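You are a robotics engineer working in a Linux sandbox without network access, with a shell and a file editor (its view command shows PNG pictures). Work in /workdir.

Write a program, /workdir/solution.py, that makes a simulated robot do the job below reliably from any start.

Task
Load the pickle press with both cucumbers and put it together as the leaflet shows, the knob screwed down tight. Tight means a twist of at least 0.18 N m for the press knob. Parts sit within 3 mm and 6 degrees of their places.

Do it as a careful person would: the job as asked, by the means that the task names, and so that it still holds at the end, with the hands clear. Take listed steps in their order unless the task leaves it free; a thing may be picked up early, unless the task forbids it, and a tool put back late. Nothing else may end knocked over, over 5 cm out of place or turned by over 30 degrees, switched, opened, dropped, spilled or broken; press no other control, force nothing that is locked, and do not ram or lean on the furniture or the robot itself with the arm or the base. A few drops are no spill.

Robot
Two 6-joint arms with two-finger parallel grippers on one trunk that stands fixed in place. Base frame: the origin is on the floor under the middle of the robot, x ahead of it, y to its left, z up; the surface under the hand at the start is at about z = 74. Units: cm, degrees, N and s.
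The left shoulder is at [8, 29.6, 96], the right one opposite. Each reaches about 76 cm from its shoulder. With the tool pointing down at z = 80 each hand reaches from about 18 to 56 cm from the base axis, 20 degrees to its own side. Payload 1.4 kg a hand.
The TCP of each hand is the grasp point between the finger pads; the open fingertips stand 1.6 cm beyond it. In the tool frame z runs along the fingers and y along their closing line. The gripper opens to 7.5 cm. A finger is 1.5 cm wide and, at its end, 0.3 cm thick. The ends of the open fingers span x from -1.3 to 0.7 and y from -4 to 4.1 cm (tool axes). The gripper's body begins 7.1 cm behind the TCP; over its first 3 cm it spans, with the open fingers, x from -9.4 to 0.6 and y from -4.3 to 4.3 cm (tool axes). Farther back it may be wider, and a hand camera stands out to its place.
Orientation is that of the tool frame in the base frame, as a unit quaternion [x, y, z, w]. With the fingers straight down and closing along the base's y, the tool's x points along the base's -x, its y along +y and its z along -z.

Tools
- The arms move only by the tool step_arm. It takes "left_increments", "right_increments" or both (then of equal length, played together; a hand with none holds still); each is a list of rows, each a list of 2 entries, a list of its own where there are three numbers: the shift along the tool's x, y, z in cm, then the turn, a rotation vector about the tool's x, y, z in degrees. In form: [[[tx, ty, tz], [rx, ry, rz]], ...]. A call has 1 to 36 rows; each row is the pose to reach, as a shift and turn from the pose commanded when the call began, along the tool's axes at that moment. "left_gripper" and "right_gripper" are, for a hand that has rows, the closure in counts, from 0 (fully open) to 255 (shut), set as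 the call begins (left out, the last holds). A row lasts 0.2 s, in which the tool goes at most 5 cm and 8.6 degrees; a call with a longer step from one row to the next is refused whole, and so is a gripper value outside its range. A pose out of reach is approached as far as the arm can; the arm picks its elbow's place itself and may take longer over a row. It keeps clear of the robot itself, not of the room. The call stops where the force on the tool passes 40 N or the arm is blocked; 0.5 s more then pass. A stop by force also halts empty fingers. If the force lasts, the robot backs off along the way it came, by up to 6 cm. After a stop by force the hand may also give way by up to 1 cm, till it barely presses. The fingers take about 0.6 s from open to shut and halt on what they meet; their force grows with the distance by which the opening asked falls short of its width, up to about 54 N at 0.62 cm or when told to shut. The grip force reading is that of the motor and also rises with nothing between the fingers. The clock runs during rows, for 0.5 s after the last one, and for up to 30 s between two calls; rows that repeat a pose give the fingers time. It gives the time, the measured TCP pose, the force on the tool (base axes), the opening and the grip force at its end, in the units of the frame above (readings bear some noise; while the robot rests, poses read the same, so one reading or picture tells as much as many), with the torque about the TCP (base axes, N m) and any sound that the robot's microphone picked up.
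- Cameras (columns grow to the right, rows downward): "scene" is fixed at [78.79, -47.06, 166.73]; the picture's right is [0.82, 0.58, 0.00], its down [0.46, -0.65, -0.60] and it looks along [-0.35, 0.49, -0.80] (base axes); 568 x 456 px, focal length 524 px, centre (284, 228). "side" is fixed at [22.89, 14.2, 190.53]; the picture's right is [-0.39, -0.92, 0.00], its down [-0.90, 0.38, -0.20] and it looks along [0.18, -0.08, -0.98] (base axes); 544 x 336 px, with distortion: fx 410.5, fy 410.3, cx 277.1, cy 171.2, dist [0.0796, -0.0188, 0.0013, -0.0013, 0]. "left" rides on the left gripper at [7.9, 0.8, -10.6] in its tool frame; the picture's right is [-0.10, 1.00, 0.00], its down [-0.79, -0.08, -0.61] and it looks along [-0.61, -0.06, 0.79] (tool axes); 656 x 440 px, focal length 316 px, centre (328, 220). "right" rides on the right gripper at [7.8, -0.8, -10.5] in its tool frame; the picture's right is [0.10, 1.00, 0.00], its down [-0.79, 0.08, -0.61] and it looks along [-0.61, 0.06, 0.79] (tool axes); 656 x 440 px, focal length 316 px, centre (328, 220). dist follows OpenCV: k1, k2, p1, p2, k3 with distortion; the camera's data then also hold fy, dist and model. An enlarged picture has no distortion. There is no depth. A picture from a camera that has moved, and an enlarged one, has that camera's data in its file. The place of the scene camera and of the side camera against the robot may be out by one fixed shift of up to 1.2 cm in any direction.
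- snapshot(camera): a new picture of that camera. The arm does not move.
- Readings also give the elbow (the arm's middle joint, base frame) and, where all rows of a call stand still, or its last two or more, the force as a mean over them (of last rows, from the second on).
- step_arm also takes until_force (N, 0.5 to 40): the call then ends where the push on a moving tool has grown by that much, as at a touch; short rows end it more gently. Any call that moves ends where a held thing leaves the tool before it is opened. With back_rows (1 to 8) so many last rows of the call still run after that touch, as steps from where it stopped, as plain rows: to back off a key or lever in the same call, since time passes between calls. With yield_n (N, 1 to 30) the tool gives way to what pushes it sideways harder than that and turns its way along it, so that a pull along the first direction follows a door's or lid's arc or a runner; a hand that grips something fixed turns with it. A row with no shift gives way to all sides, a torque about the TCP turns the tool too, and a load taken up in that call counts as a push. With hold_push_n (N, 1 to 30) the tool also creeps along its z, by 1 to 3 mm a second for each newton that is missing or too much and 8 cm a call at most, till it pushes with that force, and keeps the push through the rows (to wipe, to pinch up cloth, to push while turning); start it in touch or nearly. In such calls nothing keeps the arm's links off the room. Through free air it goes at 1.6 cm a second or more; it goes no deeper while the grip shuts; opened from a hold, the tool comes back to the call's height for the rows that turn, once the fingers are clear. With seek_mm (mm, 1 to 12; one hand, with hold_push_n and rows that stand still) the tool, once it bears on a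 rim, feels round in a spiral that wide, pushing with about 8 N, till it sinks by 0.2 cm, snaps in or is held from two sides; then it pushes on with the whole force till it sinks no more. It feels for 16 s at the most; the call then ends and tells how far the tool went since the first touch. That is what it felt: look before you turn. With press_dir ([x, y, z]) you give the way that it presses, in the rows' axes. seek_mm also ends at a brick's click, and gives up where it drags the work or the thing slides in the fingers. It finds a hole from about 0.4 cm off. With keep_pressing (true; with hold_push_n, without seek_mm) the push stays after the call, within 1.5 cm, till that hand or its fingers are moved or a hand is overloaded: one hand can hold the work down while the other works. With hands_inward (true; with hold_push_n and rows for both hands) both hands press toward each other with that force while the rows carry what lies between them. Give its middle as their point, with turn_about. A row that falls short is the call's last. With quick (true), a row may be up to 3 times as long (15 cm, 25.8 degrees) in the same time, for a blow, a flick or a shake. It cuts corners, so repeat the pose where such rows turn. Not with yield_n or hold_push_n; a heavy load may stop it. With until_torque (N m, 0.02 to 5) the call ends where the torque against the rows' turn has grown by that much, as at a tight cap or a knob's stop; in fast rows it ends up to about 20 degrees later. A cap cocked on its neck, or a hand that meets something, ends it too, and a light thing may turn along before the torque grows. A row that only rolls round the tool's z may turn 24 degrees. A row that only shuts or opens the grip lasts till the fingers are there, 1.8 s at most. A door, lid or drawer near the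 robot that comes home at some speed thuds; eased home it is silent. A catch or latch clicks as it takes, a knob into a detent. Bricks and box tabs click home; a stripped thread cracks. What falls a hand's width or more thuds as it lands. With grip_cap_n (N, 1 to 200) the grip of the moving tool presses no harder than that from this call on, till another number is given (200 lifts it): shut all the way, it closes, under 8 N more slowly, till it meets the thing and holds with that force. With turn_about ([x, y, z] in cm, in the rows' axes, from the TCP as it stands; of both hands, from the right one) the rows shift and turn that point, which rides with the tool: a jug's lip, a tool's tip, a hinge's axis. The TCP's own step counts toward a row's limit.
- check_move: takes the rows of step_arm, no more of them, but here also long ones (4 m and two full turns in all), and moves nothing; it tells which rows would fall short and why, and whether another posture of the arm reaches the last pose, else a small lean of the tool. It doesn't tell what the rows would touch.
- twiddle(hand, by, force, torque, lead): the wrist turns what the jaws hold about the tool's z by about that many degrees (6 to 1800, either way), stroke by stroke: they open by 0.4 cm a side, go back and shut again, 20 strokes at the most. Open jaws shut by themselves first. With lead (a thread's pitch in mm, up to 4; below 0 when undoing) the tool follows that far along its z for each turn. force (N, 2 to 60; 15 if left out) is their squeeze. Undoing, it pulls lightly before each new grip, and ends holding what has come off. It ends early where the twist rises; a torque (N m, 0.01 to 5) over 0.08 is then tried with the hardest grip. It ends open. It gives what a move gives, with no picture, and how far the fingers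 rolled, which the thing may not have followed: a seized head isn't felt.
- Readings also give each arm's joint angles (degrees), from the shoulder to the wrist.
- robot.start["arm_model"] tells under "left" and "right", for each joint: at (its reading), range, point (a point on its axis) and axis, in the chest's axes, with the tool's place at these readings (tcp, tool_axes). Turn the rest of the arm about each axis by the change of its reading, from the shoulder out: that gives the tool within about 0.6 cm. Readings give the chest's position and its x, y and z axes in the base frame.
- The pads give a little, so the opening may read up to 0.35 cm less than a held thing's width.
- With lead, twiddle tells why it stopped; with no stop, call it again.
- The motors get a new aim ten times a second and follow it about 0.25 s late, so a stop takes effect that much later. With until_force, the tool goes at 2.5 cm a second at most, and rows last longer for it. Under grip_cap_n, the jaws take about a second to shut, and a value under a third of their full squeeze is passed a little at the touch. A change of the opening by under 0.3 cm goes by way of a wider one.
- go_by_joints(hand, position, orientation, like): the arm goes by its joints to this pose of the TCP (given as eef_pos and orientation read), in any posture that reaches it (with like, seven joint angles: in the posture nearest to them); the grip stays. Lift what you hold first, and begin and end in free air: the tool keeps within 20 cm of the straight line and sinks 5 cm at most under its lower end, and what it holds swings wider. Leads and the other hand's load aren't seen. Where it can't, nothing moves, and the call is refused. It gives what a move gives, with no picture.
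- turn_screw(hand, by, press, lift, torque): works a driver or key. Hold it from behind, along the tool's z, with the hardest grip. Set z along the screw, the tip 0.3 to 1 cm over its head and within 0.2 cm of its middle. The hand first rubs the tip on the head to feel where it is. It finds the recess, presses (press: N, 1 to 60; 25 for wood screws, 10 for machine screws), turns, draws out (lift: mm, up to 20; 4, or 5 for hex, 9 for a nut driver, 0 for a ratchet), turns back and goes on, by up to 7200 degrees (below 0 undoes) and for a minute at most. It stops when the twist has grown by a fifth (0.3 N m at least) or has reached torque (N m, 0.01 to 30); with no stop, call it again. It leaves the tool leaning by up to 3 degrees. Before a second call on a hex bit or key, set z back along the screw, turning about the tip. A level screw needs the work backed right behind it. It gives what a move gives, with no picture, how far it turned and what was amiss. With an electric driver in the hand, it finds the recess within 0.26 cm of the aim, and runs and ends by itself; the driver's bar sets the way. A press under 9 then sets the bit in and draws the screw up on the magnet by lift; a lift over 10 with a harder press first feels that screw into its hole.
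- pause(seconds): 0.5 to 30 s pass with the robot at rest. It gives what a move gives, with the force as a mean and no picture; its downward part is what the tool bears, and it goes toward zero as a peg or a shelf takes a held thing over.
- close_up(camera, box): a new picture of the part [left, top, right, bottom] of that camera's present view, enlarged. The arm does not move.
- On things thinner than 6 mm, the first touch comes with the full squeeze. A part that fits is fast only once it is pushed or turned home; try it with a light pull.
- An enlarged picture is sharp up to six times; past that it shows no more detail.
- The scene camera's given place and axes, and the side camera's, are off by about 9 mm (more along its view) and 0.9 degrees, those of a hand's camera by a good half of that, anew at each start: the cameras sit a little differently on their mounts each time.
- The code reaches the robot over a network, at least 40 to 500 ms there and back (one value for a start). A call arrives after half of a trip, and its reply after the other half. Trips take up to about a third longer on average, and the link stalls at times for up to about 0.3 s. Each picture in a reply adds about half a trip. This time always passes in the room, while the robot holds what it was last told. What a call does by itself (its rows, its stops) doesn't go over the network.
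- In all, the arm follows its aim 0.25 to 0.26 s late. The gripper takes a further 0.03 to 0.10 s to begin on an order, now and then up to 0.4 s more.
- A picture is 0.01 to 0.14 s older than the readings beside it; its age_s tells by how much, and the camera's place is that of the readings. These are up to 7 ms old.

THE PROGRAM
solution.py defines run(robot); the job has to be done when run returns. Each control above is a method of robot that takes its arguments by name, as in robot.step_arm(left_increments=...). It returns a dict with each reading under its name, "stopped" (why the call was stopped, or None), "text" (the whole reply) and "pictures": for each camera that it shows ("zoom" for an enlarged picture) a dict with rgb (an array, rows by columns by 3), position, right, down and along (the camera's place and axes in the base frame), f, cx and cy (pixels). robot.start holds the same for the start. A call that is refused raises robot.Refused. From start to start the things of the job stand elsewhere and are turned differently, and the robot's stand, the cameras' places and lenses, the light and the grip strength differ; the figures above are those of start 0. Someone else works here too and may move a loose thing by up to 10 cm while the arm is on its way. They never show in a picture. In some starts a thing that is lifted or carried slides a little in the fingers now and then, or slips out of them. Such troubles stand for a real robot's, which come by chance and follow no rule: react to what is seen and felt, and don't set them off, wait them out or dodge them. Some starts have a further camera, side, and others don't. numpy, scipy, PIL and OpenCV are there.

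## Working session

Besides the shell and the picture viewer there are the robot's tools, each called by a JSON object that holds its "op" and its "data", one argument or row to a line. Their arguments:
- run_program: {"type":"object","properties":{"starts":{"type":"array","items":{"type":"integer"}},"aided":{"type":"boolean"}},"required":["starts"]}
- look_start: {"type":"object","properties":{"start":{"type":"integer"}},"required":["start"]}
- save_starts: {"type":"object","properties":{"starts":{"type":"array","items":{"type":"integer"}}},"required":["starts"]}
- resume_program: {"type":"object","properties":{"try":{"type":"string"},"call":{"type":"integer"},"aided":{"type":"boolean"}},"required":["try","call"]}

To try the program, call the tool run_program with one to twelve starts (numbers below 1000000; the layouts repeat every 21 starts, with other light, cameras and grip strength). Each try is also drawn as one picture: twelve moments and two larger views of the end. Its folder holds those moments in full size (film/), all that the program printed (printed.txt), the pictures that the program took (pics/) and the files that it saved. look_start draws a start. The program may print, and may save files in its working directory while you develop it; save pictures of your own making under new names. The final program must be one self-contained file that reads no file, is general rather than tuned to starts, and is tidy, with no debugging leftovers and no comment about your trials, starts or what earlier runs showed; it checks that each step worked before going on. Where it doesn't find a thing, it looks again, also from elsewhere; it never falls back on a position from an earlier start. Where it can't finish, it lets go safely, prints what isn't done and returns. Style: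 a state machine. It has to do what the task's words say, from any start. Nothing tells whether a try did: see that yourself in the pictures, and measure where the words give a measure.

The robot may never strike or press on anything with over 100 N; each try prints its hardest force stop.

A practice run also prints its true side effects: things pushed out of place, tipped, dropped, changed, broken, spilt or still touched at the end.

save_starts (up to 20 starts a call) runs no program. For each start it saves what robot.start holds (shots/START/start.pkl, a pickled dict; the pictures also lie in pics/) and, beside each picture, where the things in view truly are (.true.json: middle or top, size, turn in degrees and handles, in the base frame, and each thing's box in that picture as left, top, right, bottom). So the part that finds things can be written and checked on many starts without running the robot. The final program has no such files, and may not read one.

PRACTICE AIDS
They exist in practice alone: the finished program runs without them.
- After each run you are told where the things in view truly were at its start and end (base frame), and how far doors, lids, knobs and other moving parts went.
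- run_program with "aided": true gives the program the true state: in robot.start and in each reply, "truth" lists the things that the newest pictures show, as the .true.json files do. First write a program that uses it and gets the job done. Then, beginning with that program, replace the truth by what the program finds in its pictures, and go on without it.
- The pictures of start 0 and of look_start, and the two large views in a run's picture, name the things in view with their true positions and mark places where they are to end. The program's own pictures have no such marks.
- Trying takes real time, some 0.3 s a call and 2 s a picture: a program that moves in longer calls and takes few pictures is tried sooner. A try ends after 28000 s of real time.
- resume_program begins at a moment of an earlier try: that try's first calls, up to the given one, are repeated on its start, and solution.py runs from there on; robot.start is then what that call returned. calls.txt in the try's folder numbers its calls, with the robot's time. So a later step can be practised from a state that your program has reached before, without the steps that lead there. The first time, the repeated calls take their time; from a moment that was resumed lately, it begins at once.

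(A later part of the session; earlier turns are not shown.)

```bash
cd /workdir && ls && wc -l src/* dev/* && cat build.sh resume.sh && cat src/a_base.py src/b_view.py
```

```text
__pycache__
build.sh
dev
last.sh
mont.py
pics
py
resume.sh
runs
shots
solution.py
src
start0
tmp
    92 src/a_base.py
    76 src/b_view.py
   177 src/c_models.py
   136 src/d_fit.py
   344 src/e_arm.py
    53 src/f_calib.py
   142 src/g_parts.py
   181 src/h_eyes.py
   155 src/i_plan.py
    38 src/j_moves.py
   408 src/k_job.py
    50 dev/an0.py
    24 dev/col.py
    69 dev/debug.py
    19 dev/e1.py
    45 dev/e2.py
    24 dev/e3.py
    25 dev/fit1.py
    39 dev/fit2.py
    38 dev/fit3.py
    49 dev/fit4.py
    76 dev/kin0.py
    17 dev/lay.py
    33 dev/lib.py
    27 dev/pl.py
     5 dev/setd.py
    16 dev/srch.py
    28 dev/t1.py
    14 dev/t2.py
    20 dev/t3.py
    21 dev/t4.py
    22 dev/t5.py
  2463 total
#!/bin/bash
# usage: build.sh [test file]
cd /workdir; cat src/[a-y]_*.py dev/debug.py "$@" > solution.py; python3 -m py_compile solution.py && wc -l solution.py
#!/bin/bash
# usage: resume.sh state.pkl [test file defining test(job, name)]
cd /workdir; ./build.sh $2 >/dev/null
python3 - "$1" "$2" >> solution.py <<'F'
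import sys,zlib,base64
print("BLOB=%r"%base64.b64encode(zlib.compress(open(sys.argv[1],'rb').read())))
print("def run(robot):\n    job,name=load_state(robot,BLOB)\n    "+("test(job,name)" if sys.argv[2] else "job.run(getattr(job,name))"))
F
python3 -m py_compile solution.py; ls -la solution.py
"""Load a pickle press with two cucumbers and assemble it: plate, sleeve, lid, knob.

Lengths are in cm, angles in degrees, forces in N.  Poses are 4x4 matrices; a part's own
frame has its origin at the middle of its foot, with z up (a cucumber's lies at its middle).
"""
from functools import lru_cache
from itertools import product

import cv2
import numpy as np
from scipy.spatial import ConvexHull
from scipy.spatial.transform import Rotation

TABLE_Z = 74.0
TRAY_FLOOR = 0.4
UP = np.array([0.0, 0.0, 1.0])


# ---------------------------------------------------------------- geometry

def rot(vector):
    """Rotation matrix of a rotation vector in degrees."""
    return cv2.Rodrigues(np.radians(np.asarray(vector, float)))[0]


def rotvec(matrix):
    return np.degrees(Rotation.from_matrix(matrix).as_rotvec())


def rot_z(angle):
    return rot([0, 0, angle])


def pose(position=(0, 0, 0), rotation=None):
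    result = np.eye(4)
    result[:3, 3] = position
    if rotation is not None:
        result[:3, :3] = rotation
    return result


def inv(frame):
    return pose(-frame[:3, :3].T @ frame[:3, 3], frame[:3, :3].T)


def apply(frame, points):
    return np.asarray(points, float) @ frame[:3, :3].T + frame[:3, 3]


def nudged(frame, step):
    """The frame shifted by step[:3] and turned about its origin by step[3:], in base axes."""
    return pose(frame[:3, 3] + step[:3], rot(step[3:]) @ frame[:3, :3])


def shifted(frame, shift):
    return pose(frame[:3, 3] + shift, frame[:3, :3])


def difference(frame, origin):
    """The step that nudges origin onto frame."""
    return np.r_[frame[:3, 3] - origin[:3, 3], rotvec(frame[:3, :3] @ origin[:3, :3].T)]


def norm(vector):
    return float(np.linalg.norm(vector))


def unit(vectors):
    vectors = np.asarray(vectors, float)
    return vectors / (np.linalg.norm(vectors, axis=-1, keepdims=True) + 1e-9)


def wrap(angle, period=360.0):
    return (angle + period / 2) % period - period / 2


def bearing(vector):
    return float(np.degrees(np.arctan2(vector[1], vector[0])))


def yaw_of(frame):
    return bearing(frame[:3, 0])


def lean_of(frame):
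    """Angle between the frame's z and the vertical."""
    return float(np.degrees(np.arccos(np.clip(frame[2, 2], -1, 1))))


def levelled(frame):
    return pose(frame[:3, 3], rot_z(yaw_of(frame)))


# ---------------------------------------------------------------- pictures

LIGHT, DARK, GREY, RED, YELLOW, GREEN, PALE, RIDGE, EITHER = range(9)
WOOD = np.array([1.0, 0.75, 0.5], np.float32)


class View:
    """A picture with its camera's pose, split into one channel for each kind of surface."""

    def __init__(self, picture, frame, gain=None):
        self.frame = frame
        self.f = picture["f"]
        self.centre = np.array([picture["cx"], picture["cy"]]) - 0.5
        self.rgb = np.ascontiguousarray(picture["rgb"])
        if picture.get("dist") is not None:
            matrix = np.array([[self.f, 0, self.centre[0]], [0, self.f, self.centre[1]], [0, 0, 1]])
            self.rgb = cv2.undistort(self.rgb, matrix, np.array(picture["dist"], float))
        self.size = np.array(self.rgb.shape[1::-1])
        self.hidden = np.zeros(self.rgb.shape[:2], np.uint8)
        self.gain = self.balance_on_table() if gain is None else gain
        r, g, b = self.planes = cv2.split(cv2.GaussianBlur(self.rgb * self.gain, (0, 0), 0.8))
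        light = 0.2 * r + 0.4 * g + 0.6 * b
        grey = 3.0 * np.clip((g - r) / (r + 0.1), -0.45, 0.1)
        self.channels = [light, -light, grey, 0.8 * (r - 1.5 * g), 0.9 * g + 0.1 * r - 1.5 * b,
                         2.0 * (g - 0.55 * r - 0.6 * b), 1.5 * b - 0.5 * r, light, light]

    def balance_on_table(self):
        """Colour gains that bring the table top to a fixed shade."""
        x, y = np.meshgrid(np.arange(24, 66, 0.7), np.arange(-45, 65, 0.7))
        pixels = self.project(np.c_[x.ravel(), y.ravel(), np.full(x.size, TABLE_Z)])
        u, v = pixels[self.shows(pixels)].astype(int).T
        colours = self.rgb[v, u].astype(np.float32) + 1
        r, g, b = colours.T
        wood = colours[(r > 70) & (g > 0.58 * r) & (g < 0.9 * r) & (b > 0.4 * g) & (b < 0.8 * g)]
        return WOOD / np.median(wood, axis=0) if len(wood) > 50 else np.full(3, 1 / 150, np.float32)

    @property
    def eye(self):
        return self.frame[:3, 3]

    def project(self, points):
        local = (np.asarray(points, float) - self.eye) @ self.frame[:3, :3]
        return local[..., :2] / np.maximum(local[..., 2:], 0.05) * self.f + self.centre

    def on_level(self, pixels, z):
        """Where the rays through these pixels meet the height z."""
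        flat = (np.asarray(pixels, float) - self.centre) / self.f
        rays = np.concatenate([flat, np.ones_like(flat[..., :1])], axis=-1) @ self.frame[:3, :3].T
        return self.eye + rays * (z - self.eye[2]) / np.minimum(rays[..., 2:], -1e-3)

    def scale(self, point):
        """Pixels to the cm at this point."""
        return self.f / max((point - self.eye) @ self.frame[:3, 2], 1.0)

    def shows(self, pixels, margin=2):
        inside = np.all((pixels >= margin) & (pixels <= self.size - 1 - margin), axis=-1)
        at = np.clip(pixels, 0, self.size - 1).astype(int)
        return inside & (self.hidden[at[..., 1], at[..., 0]] == 0)

    def hide(self, corners, margin=0.0):
        """Mark the part of the picture that a convex body covers."""
        corners = corners[(corners - self.eye) @ self.frame[:3, 2] > 1.0]
        if len(corners) >= 3:
            hull = cv2.convexHull(self.project(corners).round().astype(np.int32))
            width = int(np.clip(2 * margin * self.scale(corners.mean(axis=0)), 1, 200))
            cv2.fillConvexPoly(self.hidden, hull, 1)
            cv2.polylines(self.hidden, [hull], True, 1, width)


def sample(image, pixels):
    """Interpolated values of an image at an array of pixels of any shape."""
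    flat = pixels.reshape(len(pixels), -1, 2).astype(np.float32)
    values = cv2.remap(image, flat, None, cv2.INTER_LINEAR, borderMode=cv2.BORDER_REPLICATE)
    return values.reshape(pixels.shape[:-1])
```

```bash
cd /workdir && cat src/k_job.py dev/t5.py dev/debug.py
```

```text
# ---------------------------------------------------------------- the job

SURVEY_POSES = [((28, 20, 102), -25, 14), ((32, 16, 99), -70, 8), ((30, 36, 102), 12, 12)]
FURTHER_POSES = [((42, 42, 100), 20, 22), ((44, 22, 100), -10, 22), ((38, 6, 100), -40, 18), ((22, 28, 96), 0, 0)]
POST_TOP = 10.0
THREAD_TOP = 9.6
STROKE = 95.0
UPRIGHT_REACH = 42.0


class Job:
    """The state machine.  Each state is a method that does one step, checks it and returns the next state."""

    def __init__(self, robot):
        self.link = Link(robot)
        self.arms = list(self.link.arms.values())
        self.eyes = Eyes(self.link)
        self.parts = make_parts()
        self.tub, self.knob = self.parts[0], self.parts[-1]
        self.bare = None
        self.arm = self.part = self.held = self.spot = None
        self.tub_known = False
        self.tight = False
        self.troubles = 0

    def run(self, state=None):
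        state = state or self.survey
        while state:
            note("STATE", state.__name__, self.part and self.part.name, self.arm and self.arm.side)
            keep_state(self, state)
            try:
                state = state()
            except Trouble as trouble:
                note("TROUBLE", trouble)
                print("trouble:", trouble)
                self.troubles += 1
                if self.troubles > 1 or not isinstance(trouble, Dropped):
                    return
                state = self.recover

    def other(self, arm):
        return self.arms[arm is self.arms[0]]

    def obstacles(self, part):
        """Points of all that the hand must keep off while it handles this part."""
        on_post = part is self.tub or (part.fitted and not part.foot)
        return np.vstack([self.tub.rim()] + ([] if on_post else [self.tub.post()])
                         + [other.points() for other in self.parts[1:] if other is not part and not other.fitted])

    def look_alikes(self, part):
        return [other.frame for other in self.parts if other.foot and part.foot and other is not part]

    # -- finding things

    def survey(self):
        """Look the table over with every camera and find all parts."""
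        eyes = self.eyes
        for arm in self.arms:
            park(arm)
        views = [eyes.snapshot(camera) for camera in self.link.start["pictures"] if camera not in self.link.arms]
        for arm in self.arms:
            for station in SURVEY_POSES:
                travel(arm, own_side(arm, *station))
                if station is SURVEY_POSES[0]:
                    eyes.find_mount(arm)
                view = eyes.snapshot(arm.side)
                views.append(view)
                for part in self.parts[::-1]:
                    found = search(view, part, ANYHOW) if part.half_size[1] > 5 else []
                    if found and found[0][0] > part.least_score:
                        close = eyes.close_up(arm, part.points(found[0][1].frame), 1.5)
                        fit = refine([close], part.outline, found[0][1].frame, ANYHOW, 0.3)
                        note_fit(part.name, close, part.outline, fit)
                        eyes.learn(close, part, fit.frame)
                        eyes.refresh(view)
            park(arm)
        for view in views:
            eyes.refresh(view)
            if not view.posture:
                eyes.align(view, self.parts)
        self.bare = bare_table(views)
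        for part in self.parts:
            taken = [frame for frame in self.look_alikes(part) if frame is not None]
            places = [p for p in likely_places(views, part) if all(norm((p - t)[:2, 3]) > 2.5 for t in taken)]
            if not places:
                raise Trouble(f"the {part.name} was not found")
            part.frame = places[0]
        return self.choose_step

    def choose_step(self):
        self.spot = None
        waiting = [part for part in self.parts[1:] if not part.fitted]
        if not waiting:
            return self.finish if self.tight else self.tighten
        if min(arm.reach_to(self.tub.frame[:3, 3]) for arm in self.arms) > UPRIGHT_REACH:
            self.part, self.tub_known = self.tub, False
            return self.approach
        if not self.tub_known:
            return self.study_tub
        self.part = waiting[0]
        return self.approach

    def study_tub(self):
        """Look at the tub from all sides with both hands, which calibrates the arms where it matters."""
        for arm in self.arms[::-1]:
            park(self.other(arm))
            for distance, swing, tilt in ((30, 0, 0), (27, 50, 15), (32, 0, 35), (27, -50, 15)):
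                travel(arm, best_look(arm, apply(self.tub.frame, 4 * UP), distance, swing, tilt))
                if not self.eyes.sight(arm, self.tub, study=True):
                    raise Trouble("the tub is not where it was")
        note("errors", *[arm.errors.round(2) for arm in self.arms])
        self.tub_known = True
        return self.choose_step

    # -- fetching a part

    def tub_spots(self):
        """Free places for the tub where a hand can stand upright over it, the handiest first."""
        reach = np.array([np.linalg.norm(MAP_CELLS - arm.chain.base[:2], axis=2) for arm in self.arms])
        base = (np.where(reach.min(axis=0) < UPRIGHT_REACH - 1.5, 0, np.inf)
                + 0.12 * np.maximum(reach - UPRIGHT_REACH + 2, 0).sum(axis=0)
                + 0.2 * np.maximum(30 - reach.min(axis=0), 0)
                + 0.02 * np.linalg.norm(MAP_CELLS - self.tub.frame[:2, 3], axis=2))
        spots = []
        for turn in (0, -20, 20, -45, 45, -70, 70, 90):
            gaps = free_spots(self.bare, self.parts, self.tub, turn)
            costs = base + np.where(gaps > 0, 0.5 * np.maximum(2.5 - gaps, 0) ** 2, np.inf) + abs(turn) / 40
            cell = np.unravel_index(costs.argmin(), costs.shape)
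            if costs[cell] < np.inf:
                spots.append((costs[cell], pose([*MAP_CELLS[cell], TABLE_Z], rot_z(yaw_of(self.tub.frame) + turn))))
        return [frame for _, frame in sorted(spots, key=lambda spot: spot[0])]

    def staging_spots(self, part):
        """Free places from which the hand nearest to the tub can take the part over."""
        taker = min(self.arms, key=lambda arm: arm.reach_to(self.tub.frame[:3, 3]) + 3 * arm.sign)
        if taker.reach_to(self.tub.frame[:3, 3]) > UPRIGHT_REACH:
            taker = self.other(taker)
        giver = min(self.arms, key=lambda arm: arm.reach_to(part.frame[:3, 3]))
        take, give = (np.linalg.norm(MAP_CELLS - arm.chain.base[:2], axis=2) for arm in (taker, giver))
        gaps = free_spots(self.bare, self.parts, part)
        costs = (np.where((gaps > 0.5) & (take < UPRIGHT_REACH + 1) & (take > 22) & (give > 22), 0, np.inf)
                 + 0.2 * np.maximum(3 - gaps, 0) ** 2 + 0.1 * np.maximum(give - 44, 0) + 0.03 * np.abs(take - 36)
                 + sum(0.5 * footprint(self.tub, self.tub.frame, margin) for margin in (4, 6, 8, 10))
                 + 5 * footprint(part, part.frame, 3))
        spots = []
        while len(spots) < 6 and costs.min() < np.inf:
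            place = MAP_CELLS[np.unravel_index(costs.argmin(), costs.shape)]
            spots.append(pose([*place, TABLE_Z + part.foot], part.frame[:3, :3]))
            costs[np.linalg.norm(MAP_CELLS - place, axis=2) < 5] = np.inf
        return spots

    def plan(self):
        """Choose the arm and the hold, and a place to set the part down if it cannot go straight to the press."""
        part = self.part
        obstacles = self.obstacles(part)
        options = pick_options(self.arms, part, obstacles)
        if part is not self.tub:
            most_tilt = dict(knob=0, sleeve=30).get(part.name, 40)
            cost, arm, held = plan_carry(options, part, self.tub.frame @ part.seat, obstacles, most_tilt)
            if cost < 8:
                return arm, held, None
        for spot in self.tub_spots() if part is self.tub else self.staging_spots(part):
            cost, arm, held = plan_carry(options, part, spot, obstacles)
            if cost < np.inf:
                return arm, held, spot
        raise Trouble(f"no hand can get at the {part.name}")

    def approach(self):
        """Bring the open fingers just short of the part, looking twice on the way."""
        part = self.part
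        self.arm, self.held, self.spot = self.plan()
        arm, planned = self.arm, part.frame
        note("  plan", arm.side, "tilt", round(tilt_of(self.held)), self.held[:3, 3].round(1), self.spot is not None and fs(self.spot))
        park(self.other(arm))
        arm.set_opening(FULL_OPENING, rows=1)
        for back, allowed in ((LOOK_BACK, 2.0), (4.5 if part is self.tub else 3.2, 0.8)):
            travel(arm, backed(part.frame @ inv(self.held), back))
            if not self.eyes.sight(arm, part, others=self.look_alikes(part)):
                raise Trouble(f"the {part.name} is not where it was")
            if not part.period:
                part.frame[:3, :3] = planned[:3, :3]
            step = difference(part.frame, planned)
            if norm(step[:2]) > allowed or abs(step[5]) > 10:
                return self.choose_step
            planned = part.frame
        return self.grasp

    def grasp(self):
        arm, part = self.arm, self.part
        tool = part.frame @ inv(self.held)
        arm.set_opening(wide_opening(part), rows=1)
        arm.home_in(backed(tool, 3.2), tool)
        miss = apply(arm.frame, PAD) - apply(tool, PAD)
        note("  grasp miss", miss.round(2))
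        if norm(miss) > 0.7:
            raise Trouble(f"the fingers did not get round the {part.name}")
        part.mark, part.handled = None, True
        arm.squeeze(part.force)
        note("  gripped", arm.opening, DEV["reply"][arm.side + "_grip_force"])
        if not -0.5 < arm.opening - part.width < 0.45:
            raise Trouble(f"the fingers did not close on the {part.name}")
        arm.holding = True
        self.held = inv(arm.frame) @ part.frame
        self.held[1, 3] = 0.0
        arm.line_to(shifted(tool, 2.0 * UP), 3.0, free=False)
        arm.line_to(highest(arm, tool), 8.0, shifted(tool, 2.0 * UP))
        self.feel_hold()
        if self.spot is not None:
            return self.set_down
        return self.load if part.foot else self.mount

    def feel_hold(self, needed=True):
        """See how the part lies in the fingers now; tells whether it has slid."""
        held = self.eyes.in_hand(self.arm, self.part, self.held)
        if held is None:
            if needed:
                raise Trouble(f"the {self.part.name} is not in the fingers as it should be")
            return False
        step, self.held = difference(held, self.held), held
        return norm(step[:3]) > 0.25 or (self.part.period == 180 and norm(step[3:]) > 1.2)

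    def let_go(self, gap):
        arm, part = self.arm, self.part
        part.frame = levelled(arm.frame @ self.held)
        note("  before release", fs(arm.frame @ self.held), tr(part.name.split()[-1]), "tub", tr("tub"))
        arm.set_opening(part.width + 2 * gap, rows=4)
        start = arm.frame
        clear = shifted(start, 3.0 * (UP - start[2, 1] * start[:3, 1]))
        arm.line_to(clear, 3.0, free=False)
        arm.line_to(highest(arm, clear), 8.0, clear)
        arm.set_opening(FULL_OPENING, rows=1)

    def set_down(self):
        """Stand the held part on a free place of the table."""
        arm, part = self.arm, self.part
        cost, turn = best_placement(arm, part, self.held, self.spot, self.obstacles(part))
        if turn is None:
            raise Trouble(f"the {part.name} cannot be set down as it is held")
        target = self.spot @ turn
        travel(arm, shifted(target @ inv(self.held), 2.0 * UP))
        self.feel_hold()
        arm.line_to(shifted(target @ inv(self.held), -0.3 * UP), 2.0, free=False)
        self.let_go(1.0)
        return self.choose_step

    # -- building the press

    def sight_tub(self, arm, holder=None):
        cover = holder and self.part.points(holder.frame @ self.held)
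        if not self.eyes.sight(arm, self.tub, cover):
            raise Trouble("the tub is not where it was")

    def load(self):
        """Lay the held cucumber beside the post."""
        arm, part, tub = self.arm, self.part, self.tub
        cost, turn = best_placement(arm, part, self.held, tub.frame @ part.seat, self.obstacles(part))
        if turn is None:
            raise Trouble(f"the {part.name} cannot go into the tub as it is held")

        def tool(height):
            return shifted(tub.frame @ part.seat @ turn @ inv(self.held), height * UP)

        travel(arm, highest(arm, tool(0)))
        self.sight_tub(arm, arm)
        arm.line_to(tool(6.0), 6.0)
        self.feel_hold()
        self.sight_tub(arm, arm)
        tub.mark = None
        arm.home_in(tool(6.0), tool(0.0))
        note("  down", fs(inv(tub.frame) @ arm.frame @ self.held), rel("cucumber"), tr("tub"))
        self.let_go(0.25)
        return self.check

    def height(self):
        """How high the held part is over the tub's foot."""
        return (inv(self.tub.frame) @ self.arm.frame @ self.held)[2, 3]

    def mount(self):
        """Bring the held part's bore right over the post.  A wide part hides the tub, so the other hand looks."""
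        arm, part, tub = self.arm, self.part, self.tub
        _, self.turn = best_placement(arm, part, self.held, tub.frame @ part.seat, self.obstacles(part))
        if self.turn is None:
            raise Trouble(f"the {part.name} cannot go onto the post as it is held")

        def tool(height):
            return tub.frame @ pose(height * UP) @ self.turn @ inv(self.held)

        looker = self.other(arm) if part.half_size[1] > 5 else arm
        travel(arm, tool(POST_TOP + (4.5 if looker is arm else 3.0)))
        self.feel_hold()
        if looker is not arm:
            avoid = np.vstack(arm.bodies() + [part.points(arm.frame @ self.held)])
            travel(looker, best_look(looker, apply(tub.frame, 6 * UP), 32, 0, 35, avoid))
        self.sight_tub(looker, arm)
        tub.mark = None
        arm.home_in(arm.frame, arm.poised(tool(part.entry), 0.8))
        if self.feel_hold():
            return self.mount
        arm.trim(tool(part.entry), self.held[:3, 3], 0.07, 4)
        note("  over post", fs(inv(tub.frame) @ arm.frame @ self.held), rel(part.name), tr("tub"))
        arm.dip(self.height() - part.entry + 0.3)
        note("  dipped", fs(inv(tub.frame) @ arm.frame @ self.held), rel(part.name), tr("tub"))
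        return self.start_thread if part is self.knob else self.lower

    def lower(self):
        """Slide the held part down the post, and wiggle it wherever it catches."""
        arm, part, tub = self.arm, self.part, self.tub

        def tool(height, shift=(0, 0), turn=0):
            return tub.frame @ pose([*shift, height], rot_z(turn)) @ self.turn @ inv(self.held)

        for goal, enough in ((part.entry - 1.3, part.entry - 0.6), (part.seat[2, 3] - 0.5, part.seat[2, 3] + 0.3)):
            for width in (0, 0.2, 0.35, 0.55):
                if self.feel_hold(needed=False):
                    arm.line_to(tool(self.height() + 0.3), 1.0, free=False)
                elif width:
                    level = max(goal, self.height() - 1.0)
                    arm.follow([arm.joints_for(tool(level, width * np.sin(phase / 2) * rot_z(115 * phase)[:2, 0],
                                                    8 * width * np.sin(phase)))
                                for phase in np.linspace(0, 2 * np.pi, 25)], free=False)
                arm.line_to(tool(goal), 1.5, free=False)
                note("  lowered", width, fs(inv(self.tub.frame) @ arm.frame @ self.held), rel(part.name), tr("tub"))
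                if self.height() < enough:
                    break
            else:
                raise Trouble(f"the {part.name} does not go down the post")
        self.let_go(0.8)
        return self.check

    def check(self):
        """See whether the part just put in sits in its place."""
        arm, part, tub = self.arm, self.part, self.tub
        park(self.other(arm))
        tub.contents[part.name] = part
        travel(arm, best_look(arm, apply(tub.frame, 4 * UP), 26))
        self.sight_tub(arm)
        part.frame, part.fitted = tub.frame @ part.seat, True
        if not self.eyes.sight(arm, part, others=self.look_alikes(part)):
            raise Trouble(f"the {part.name} is not in its place")
        note("  CHECK", part.name, fs(inv(tub.frame) @ part.frame), rel(part.name.split()[-1]))
        part.fitted = True
        return self.choose_step

    # -- screwing the knob down

    def start_thread(self):
        arm, knob, tub = self.arm, self.knob, self.tub
        arm.line_to(shifted(arm.frame, UP * (THREAD_TOP - 0.6 - self.height())), 1.5, free=False)
        note("  on thread", fs(inv(self.tub.frame) @ arm.frame @ self.held), rel("knob"), tr("tub"))
        if self.height() > THREAD_TOP + 0.25:
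            raise Trouble("the knob stands on the post")
        knob.frame = tub.frame @ pose(self.height() * UP)
        self.turn_knob(-STROKE, 3.0)
        tub.contents[knob.name], knob.fitted = knob, True
        return self.regrip

    def roll(self):
        """How far the hand over the knob is turned back from pointing away from its arm."""
        return wrap(bearing(-self.arm.frame[:3, 0]) - bearing(self.knob.frame[:3, 3] - self.arm.chain.base))

    def turn_knob(self, roll, press=0.0, step=6.5, **options):
        """Roll the hand about the knob's axis, bearing down on it with the force press."""
        arm, now = self.arm, self.roll()
        axis = pose(self.knob.frame[:3, 3])
        start = arm.frame if press else self.over_knob(now)
        path = [arm.joints_for(axis @ pose(rotation=rot_z(turn)) @ inv(axis) @ start)
                for turn in np.linspace(0, roll - now, int(abs(roll - now) / step) + 2)[1:]]
        arm.follow(path, free=not press, push=[arm.bearing_down(joints, press) for joints in path], **options)

    def over_knob(self, roll):
        point = apply(self.knob.frame, self.knob.grip_height * UP)
        return pose(point, tool_axes(bearing(point - self.arm.chain.base) + roll, 0)) @ pose(-PAD)

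    def sight_knob(self):
        """Find the press and the knob on it; gives how far the knob is from its seat."""
        self.sight_tub(self.arm)
        if not self.eyes.sight(self.arm, self.knob):
            raise Trouble("the knob does not show on the post")
        return apply(inv(self.tub.frame), self.knob.frame[:3, 3]) - self.knob.seat[:3, 3]

    def regrip(self):
        arm = self.arm
        arm.follow([arm.joints], free=False, rest=0)
        arm.set_opening(FULL_OPENING)
        self.turn_knob(STROKE)
        note("  knob", self.sight_knob().round(2), rel("knob"), tr("tub"))
        if norm(difference(self.over_knob(STROKE), arm.frame)[:3]) > 0.3:
            arm.line_to(self.over_knob(STROKE), 1.0)
        note("  regrip miss", difference(self.over_knob(STROKE), arm.frame).round(2))
        arm.squeeze(self.knob.force)
        return self.tighten

    def recover(self):
        self.arm.set_opening(FULL_OPENING)
        return self.choose_step

    def tighten(self):
        return None

    def finish(self):
        for arm in self.arms:
            park(arm)


def run(robot):
    Job(robot).run()

def test(job, name):
    job.run(getattr(job, name))
    arm = job.arm
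    if not job.knob.fitted: return
    def st(tag):
        r = DEV["reply"]
        job.link.call("check_move", left_increments=[[[0,0,0],[0,0,0]]])
        note(tag, "roll", round(job.roll(), 1), "lag", (arm.chain.inverse(arm.command) - arm.joints).round(1), "F", r[arm.side + "_wrist_force"], "T", r[arm.side + "_torque"][2], rel("knob"), tr("tub"), "sl", rel("sleeve")[0][:24], rel("plate")[0][:24])
    while (inv(job.tub.frame) @ job.knob.frame)[2, 3] > 8.53 + 0.22:
        job.turn_knob(-STROKE, 3.0)
        st("turned")
        job.regrip()
    keep_state(job, job.tighten)
    for k in range(4):
        y0 = DEV["truth"]["tub"]["yaw"]
        for roll in np.arange(80, -96, -15):
            job.turn_knob(roll, 3.0, 4.0)
            st("seg")
            if abs(wrap(DEV["truth"]["tub"]["yaw"] - y0)) > 12: return
        job.regrip()
        keep_state(job, job.tighten)

# ---- development only
import pickle, time
np.set_printoptions(suppress=True, linewidth=200)
DEV = dict(calls=0, truth={}, clock=0, log=None, pics=0, reply=None)
def count_call(): DEV["calls"] += 1
def keep_truth(r):
    DEV["clock"] = r.get("clock", DEV["clock"])
    if "clock" in r: DEV["reply"] = r
    extra = [l for l in r["text"].split("\n") if "sound" in l.lower() or "heard" in l.lower()]
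    if extra: note("SOUND", extra)
    cs = [t for t in r.get("truth") or [] if t["name"] == "cucumber"]
    if len(cs) == 2: DEV["truth"]["cucumbers"] = cs
    for t in r.get("truth") or []:
        n = t["name"] if "tray" in t["name"] else t["name"].split()[-1]
        if n != "cucumber": DEV["truth"][n] = t
def tpose(t):
    return pose(t["centre"] if t["name"] == "cucumber" else t["centre"][:2] + [t["foot_top_z"][0]], rot_z(t["yaw"]))
def tr(n):
    t = DEV["truth"].get("cucumbers" if n == "cucumber" else n)
    return None if t is None else [(x["centre"], x["yaw"], x["tilt"], x["foot_top_z"][0]) for x in (t if isinstance(t, list) else [t])]
def fs(T): return f"{T[:3,3].round(2)} y{yaw_of(T):.1f} l{lean_of(T):.1f}"
def note(*a):
    if DEV["log"] is None: DEV["log"] = open("notes.txt", "w")
    print(DEV["calls"], f"{DEV['clock']:.0f}s", *a, file=DEV["log"], flush=True)
def note_fit(tag, view, outline, fit):
    im = view.rgb[:, :, ::-1].copy()
    if outline is not None:
        px = projected_outline(view, outline, fit.frame)[2]
        for u, s in zip(px, view.shows(px)):
            if np.abs(u).max() < 5000: cv2.circle(im, tuple((u * 8).round().astype(int)), 8, (255, 0, 255) if s else (255, 128, 0), -1, cv2.LINE_AA, 3)
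        note("  fit", tag, fs(fit.frame), f"m{fit.match:.2f} v{fit.in_view:.2f}", fit.spread.round(2))
    DEV["pics"] += 1
    cv2.imwrite(f"v{DEV['calls']:04d}_{DEV['pics']:03d}_{tag.replace(' ', '_')}.jpg", im)
def note_view(view):
    with open("views.pkl", "ab") as f:
        pickle.dump(dict(call=DEV["calls"], camera=view.camera, posture=view.posture, frame=view.frame, f=view.f, centre=view.centre, gain=view.gain, hidden=cv2.imencode(".png", view.hidden)[1], jpg=cv2.imencode(".jpg", view.rgb, [1, 97])[1], truth=dict(DEV["truth"])), f)
def rel(n):
    t = DEV["truth"].get("cucumbers" if n == "cucumber" else n)
    if t is None or "tub" not in DEV["truth"]: return None
    return [fs(inv(tpose(DEV["truth"]["tub"])) @ tpose(x)) + f" t{x['tilt']}" for x in (t if isinstance(t, list) else [t])]
class _P(pickle.Pickler):
    def persistent_id(self, o):
        if o is DEV.get("robot") and o is not None: return "robot"
        if callable(o) and globals().get(getattr(o, "__name__", "")) is o: return "g:" + o.__name__
class _U(pickle.Unpickler):
    def persistent_load(self, p): return DEV["robot"] if p == "robot" else globals()[p[2:]]
def _flat(o, seen):
    return o
def keep_state(job, state):
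    DEV["robot"] = job.link.robot
    start = job.link.start
    job.link.start = dict(start, pictures={k: dict(v, rgb=np.zeros(v["rgb"].shape[:2] + (0,), np.uint8)) for k, v in start["pictures"].items()})
    try:
        with open(f"s{DEV['calls']:04d}_{state.__name__}.pkl", "wb") as f: _P(f).dump((job, state.__name__, DEV["calls"], DEV["truth"]))
    except Exception as e: note("no state", e)
    job.link.start = start
def load_state(robot, blob):
    import io, base64, zlib
    DEV["robot"] = robot
    job, name, DEV["calls"], DEV["truth"] = _U(io.BytesIO(zlib.decompress(base64.b64decode(blob)))).load()
    return job, name
_load_state = load_state
def load_state(robot, blob):
    job, name = _load_state(robot, blob)
    for old, new in zip(job.parts, make_parts()):
        for k, v in vars(new).items():
            if k not in ("frame", "mark", "handled", "fitted", "contents") or not hasattr(old, k): setattr(old, k, v)
    return job, name
```

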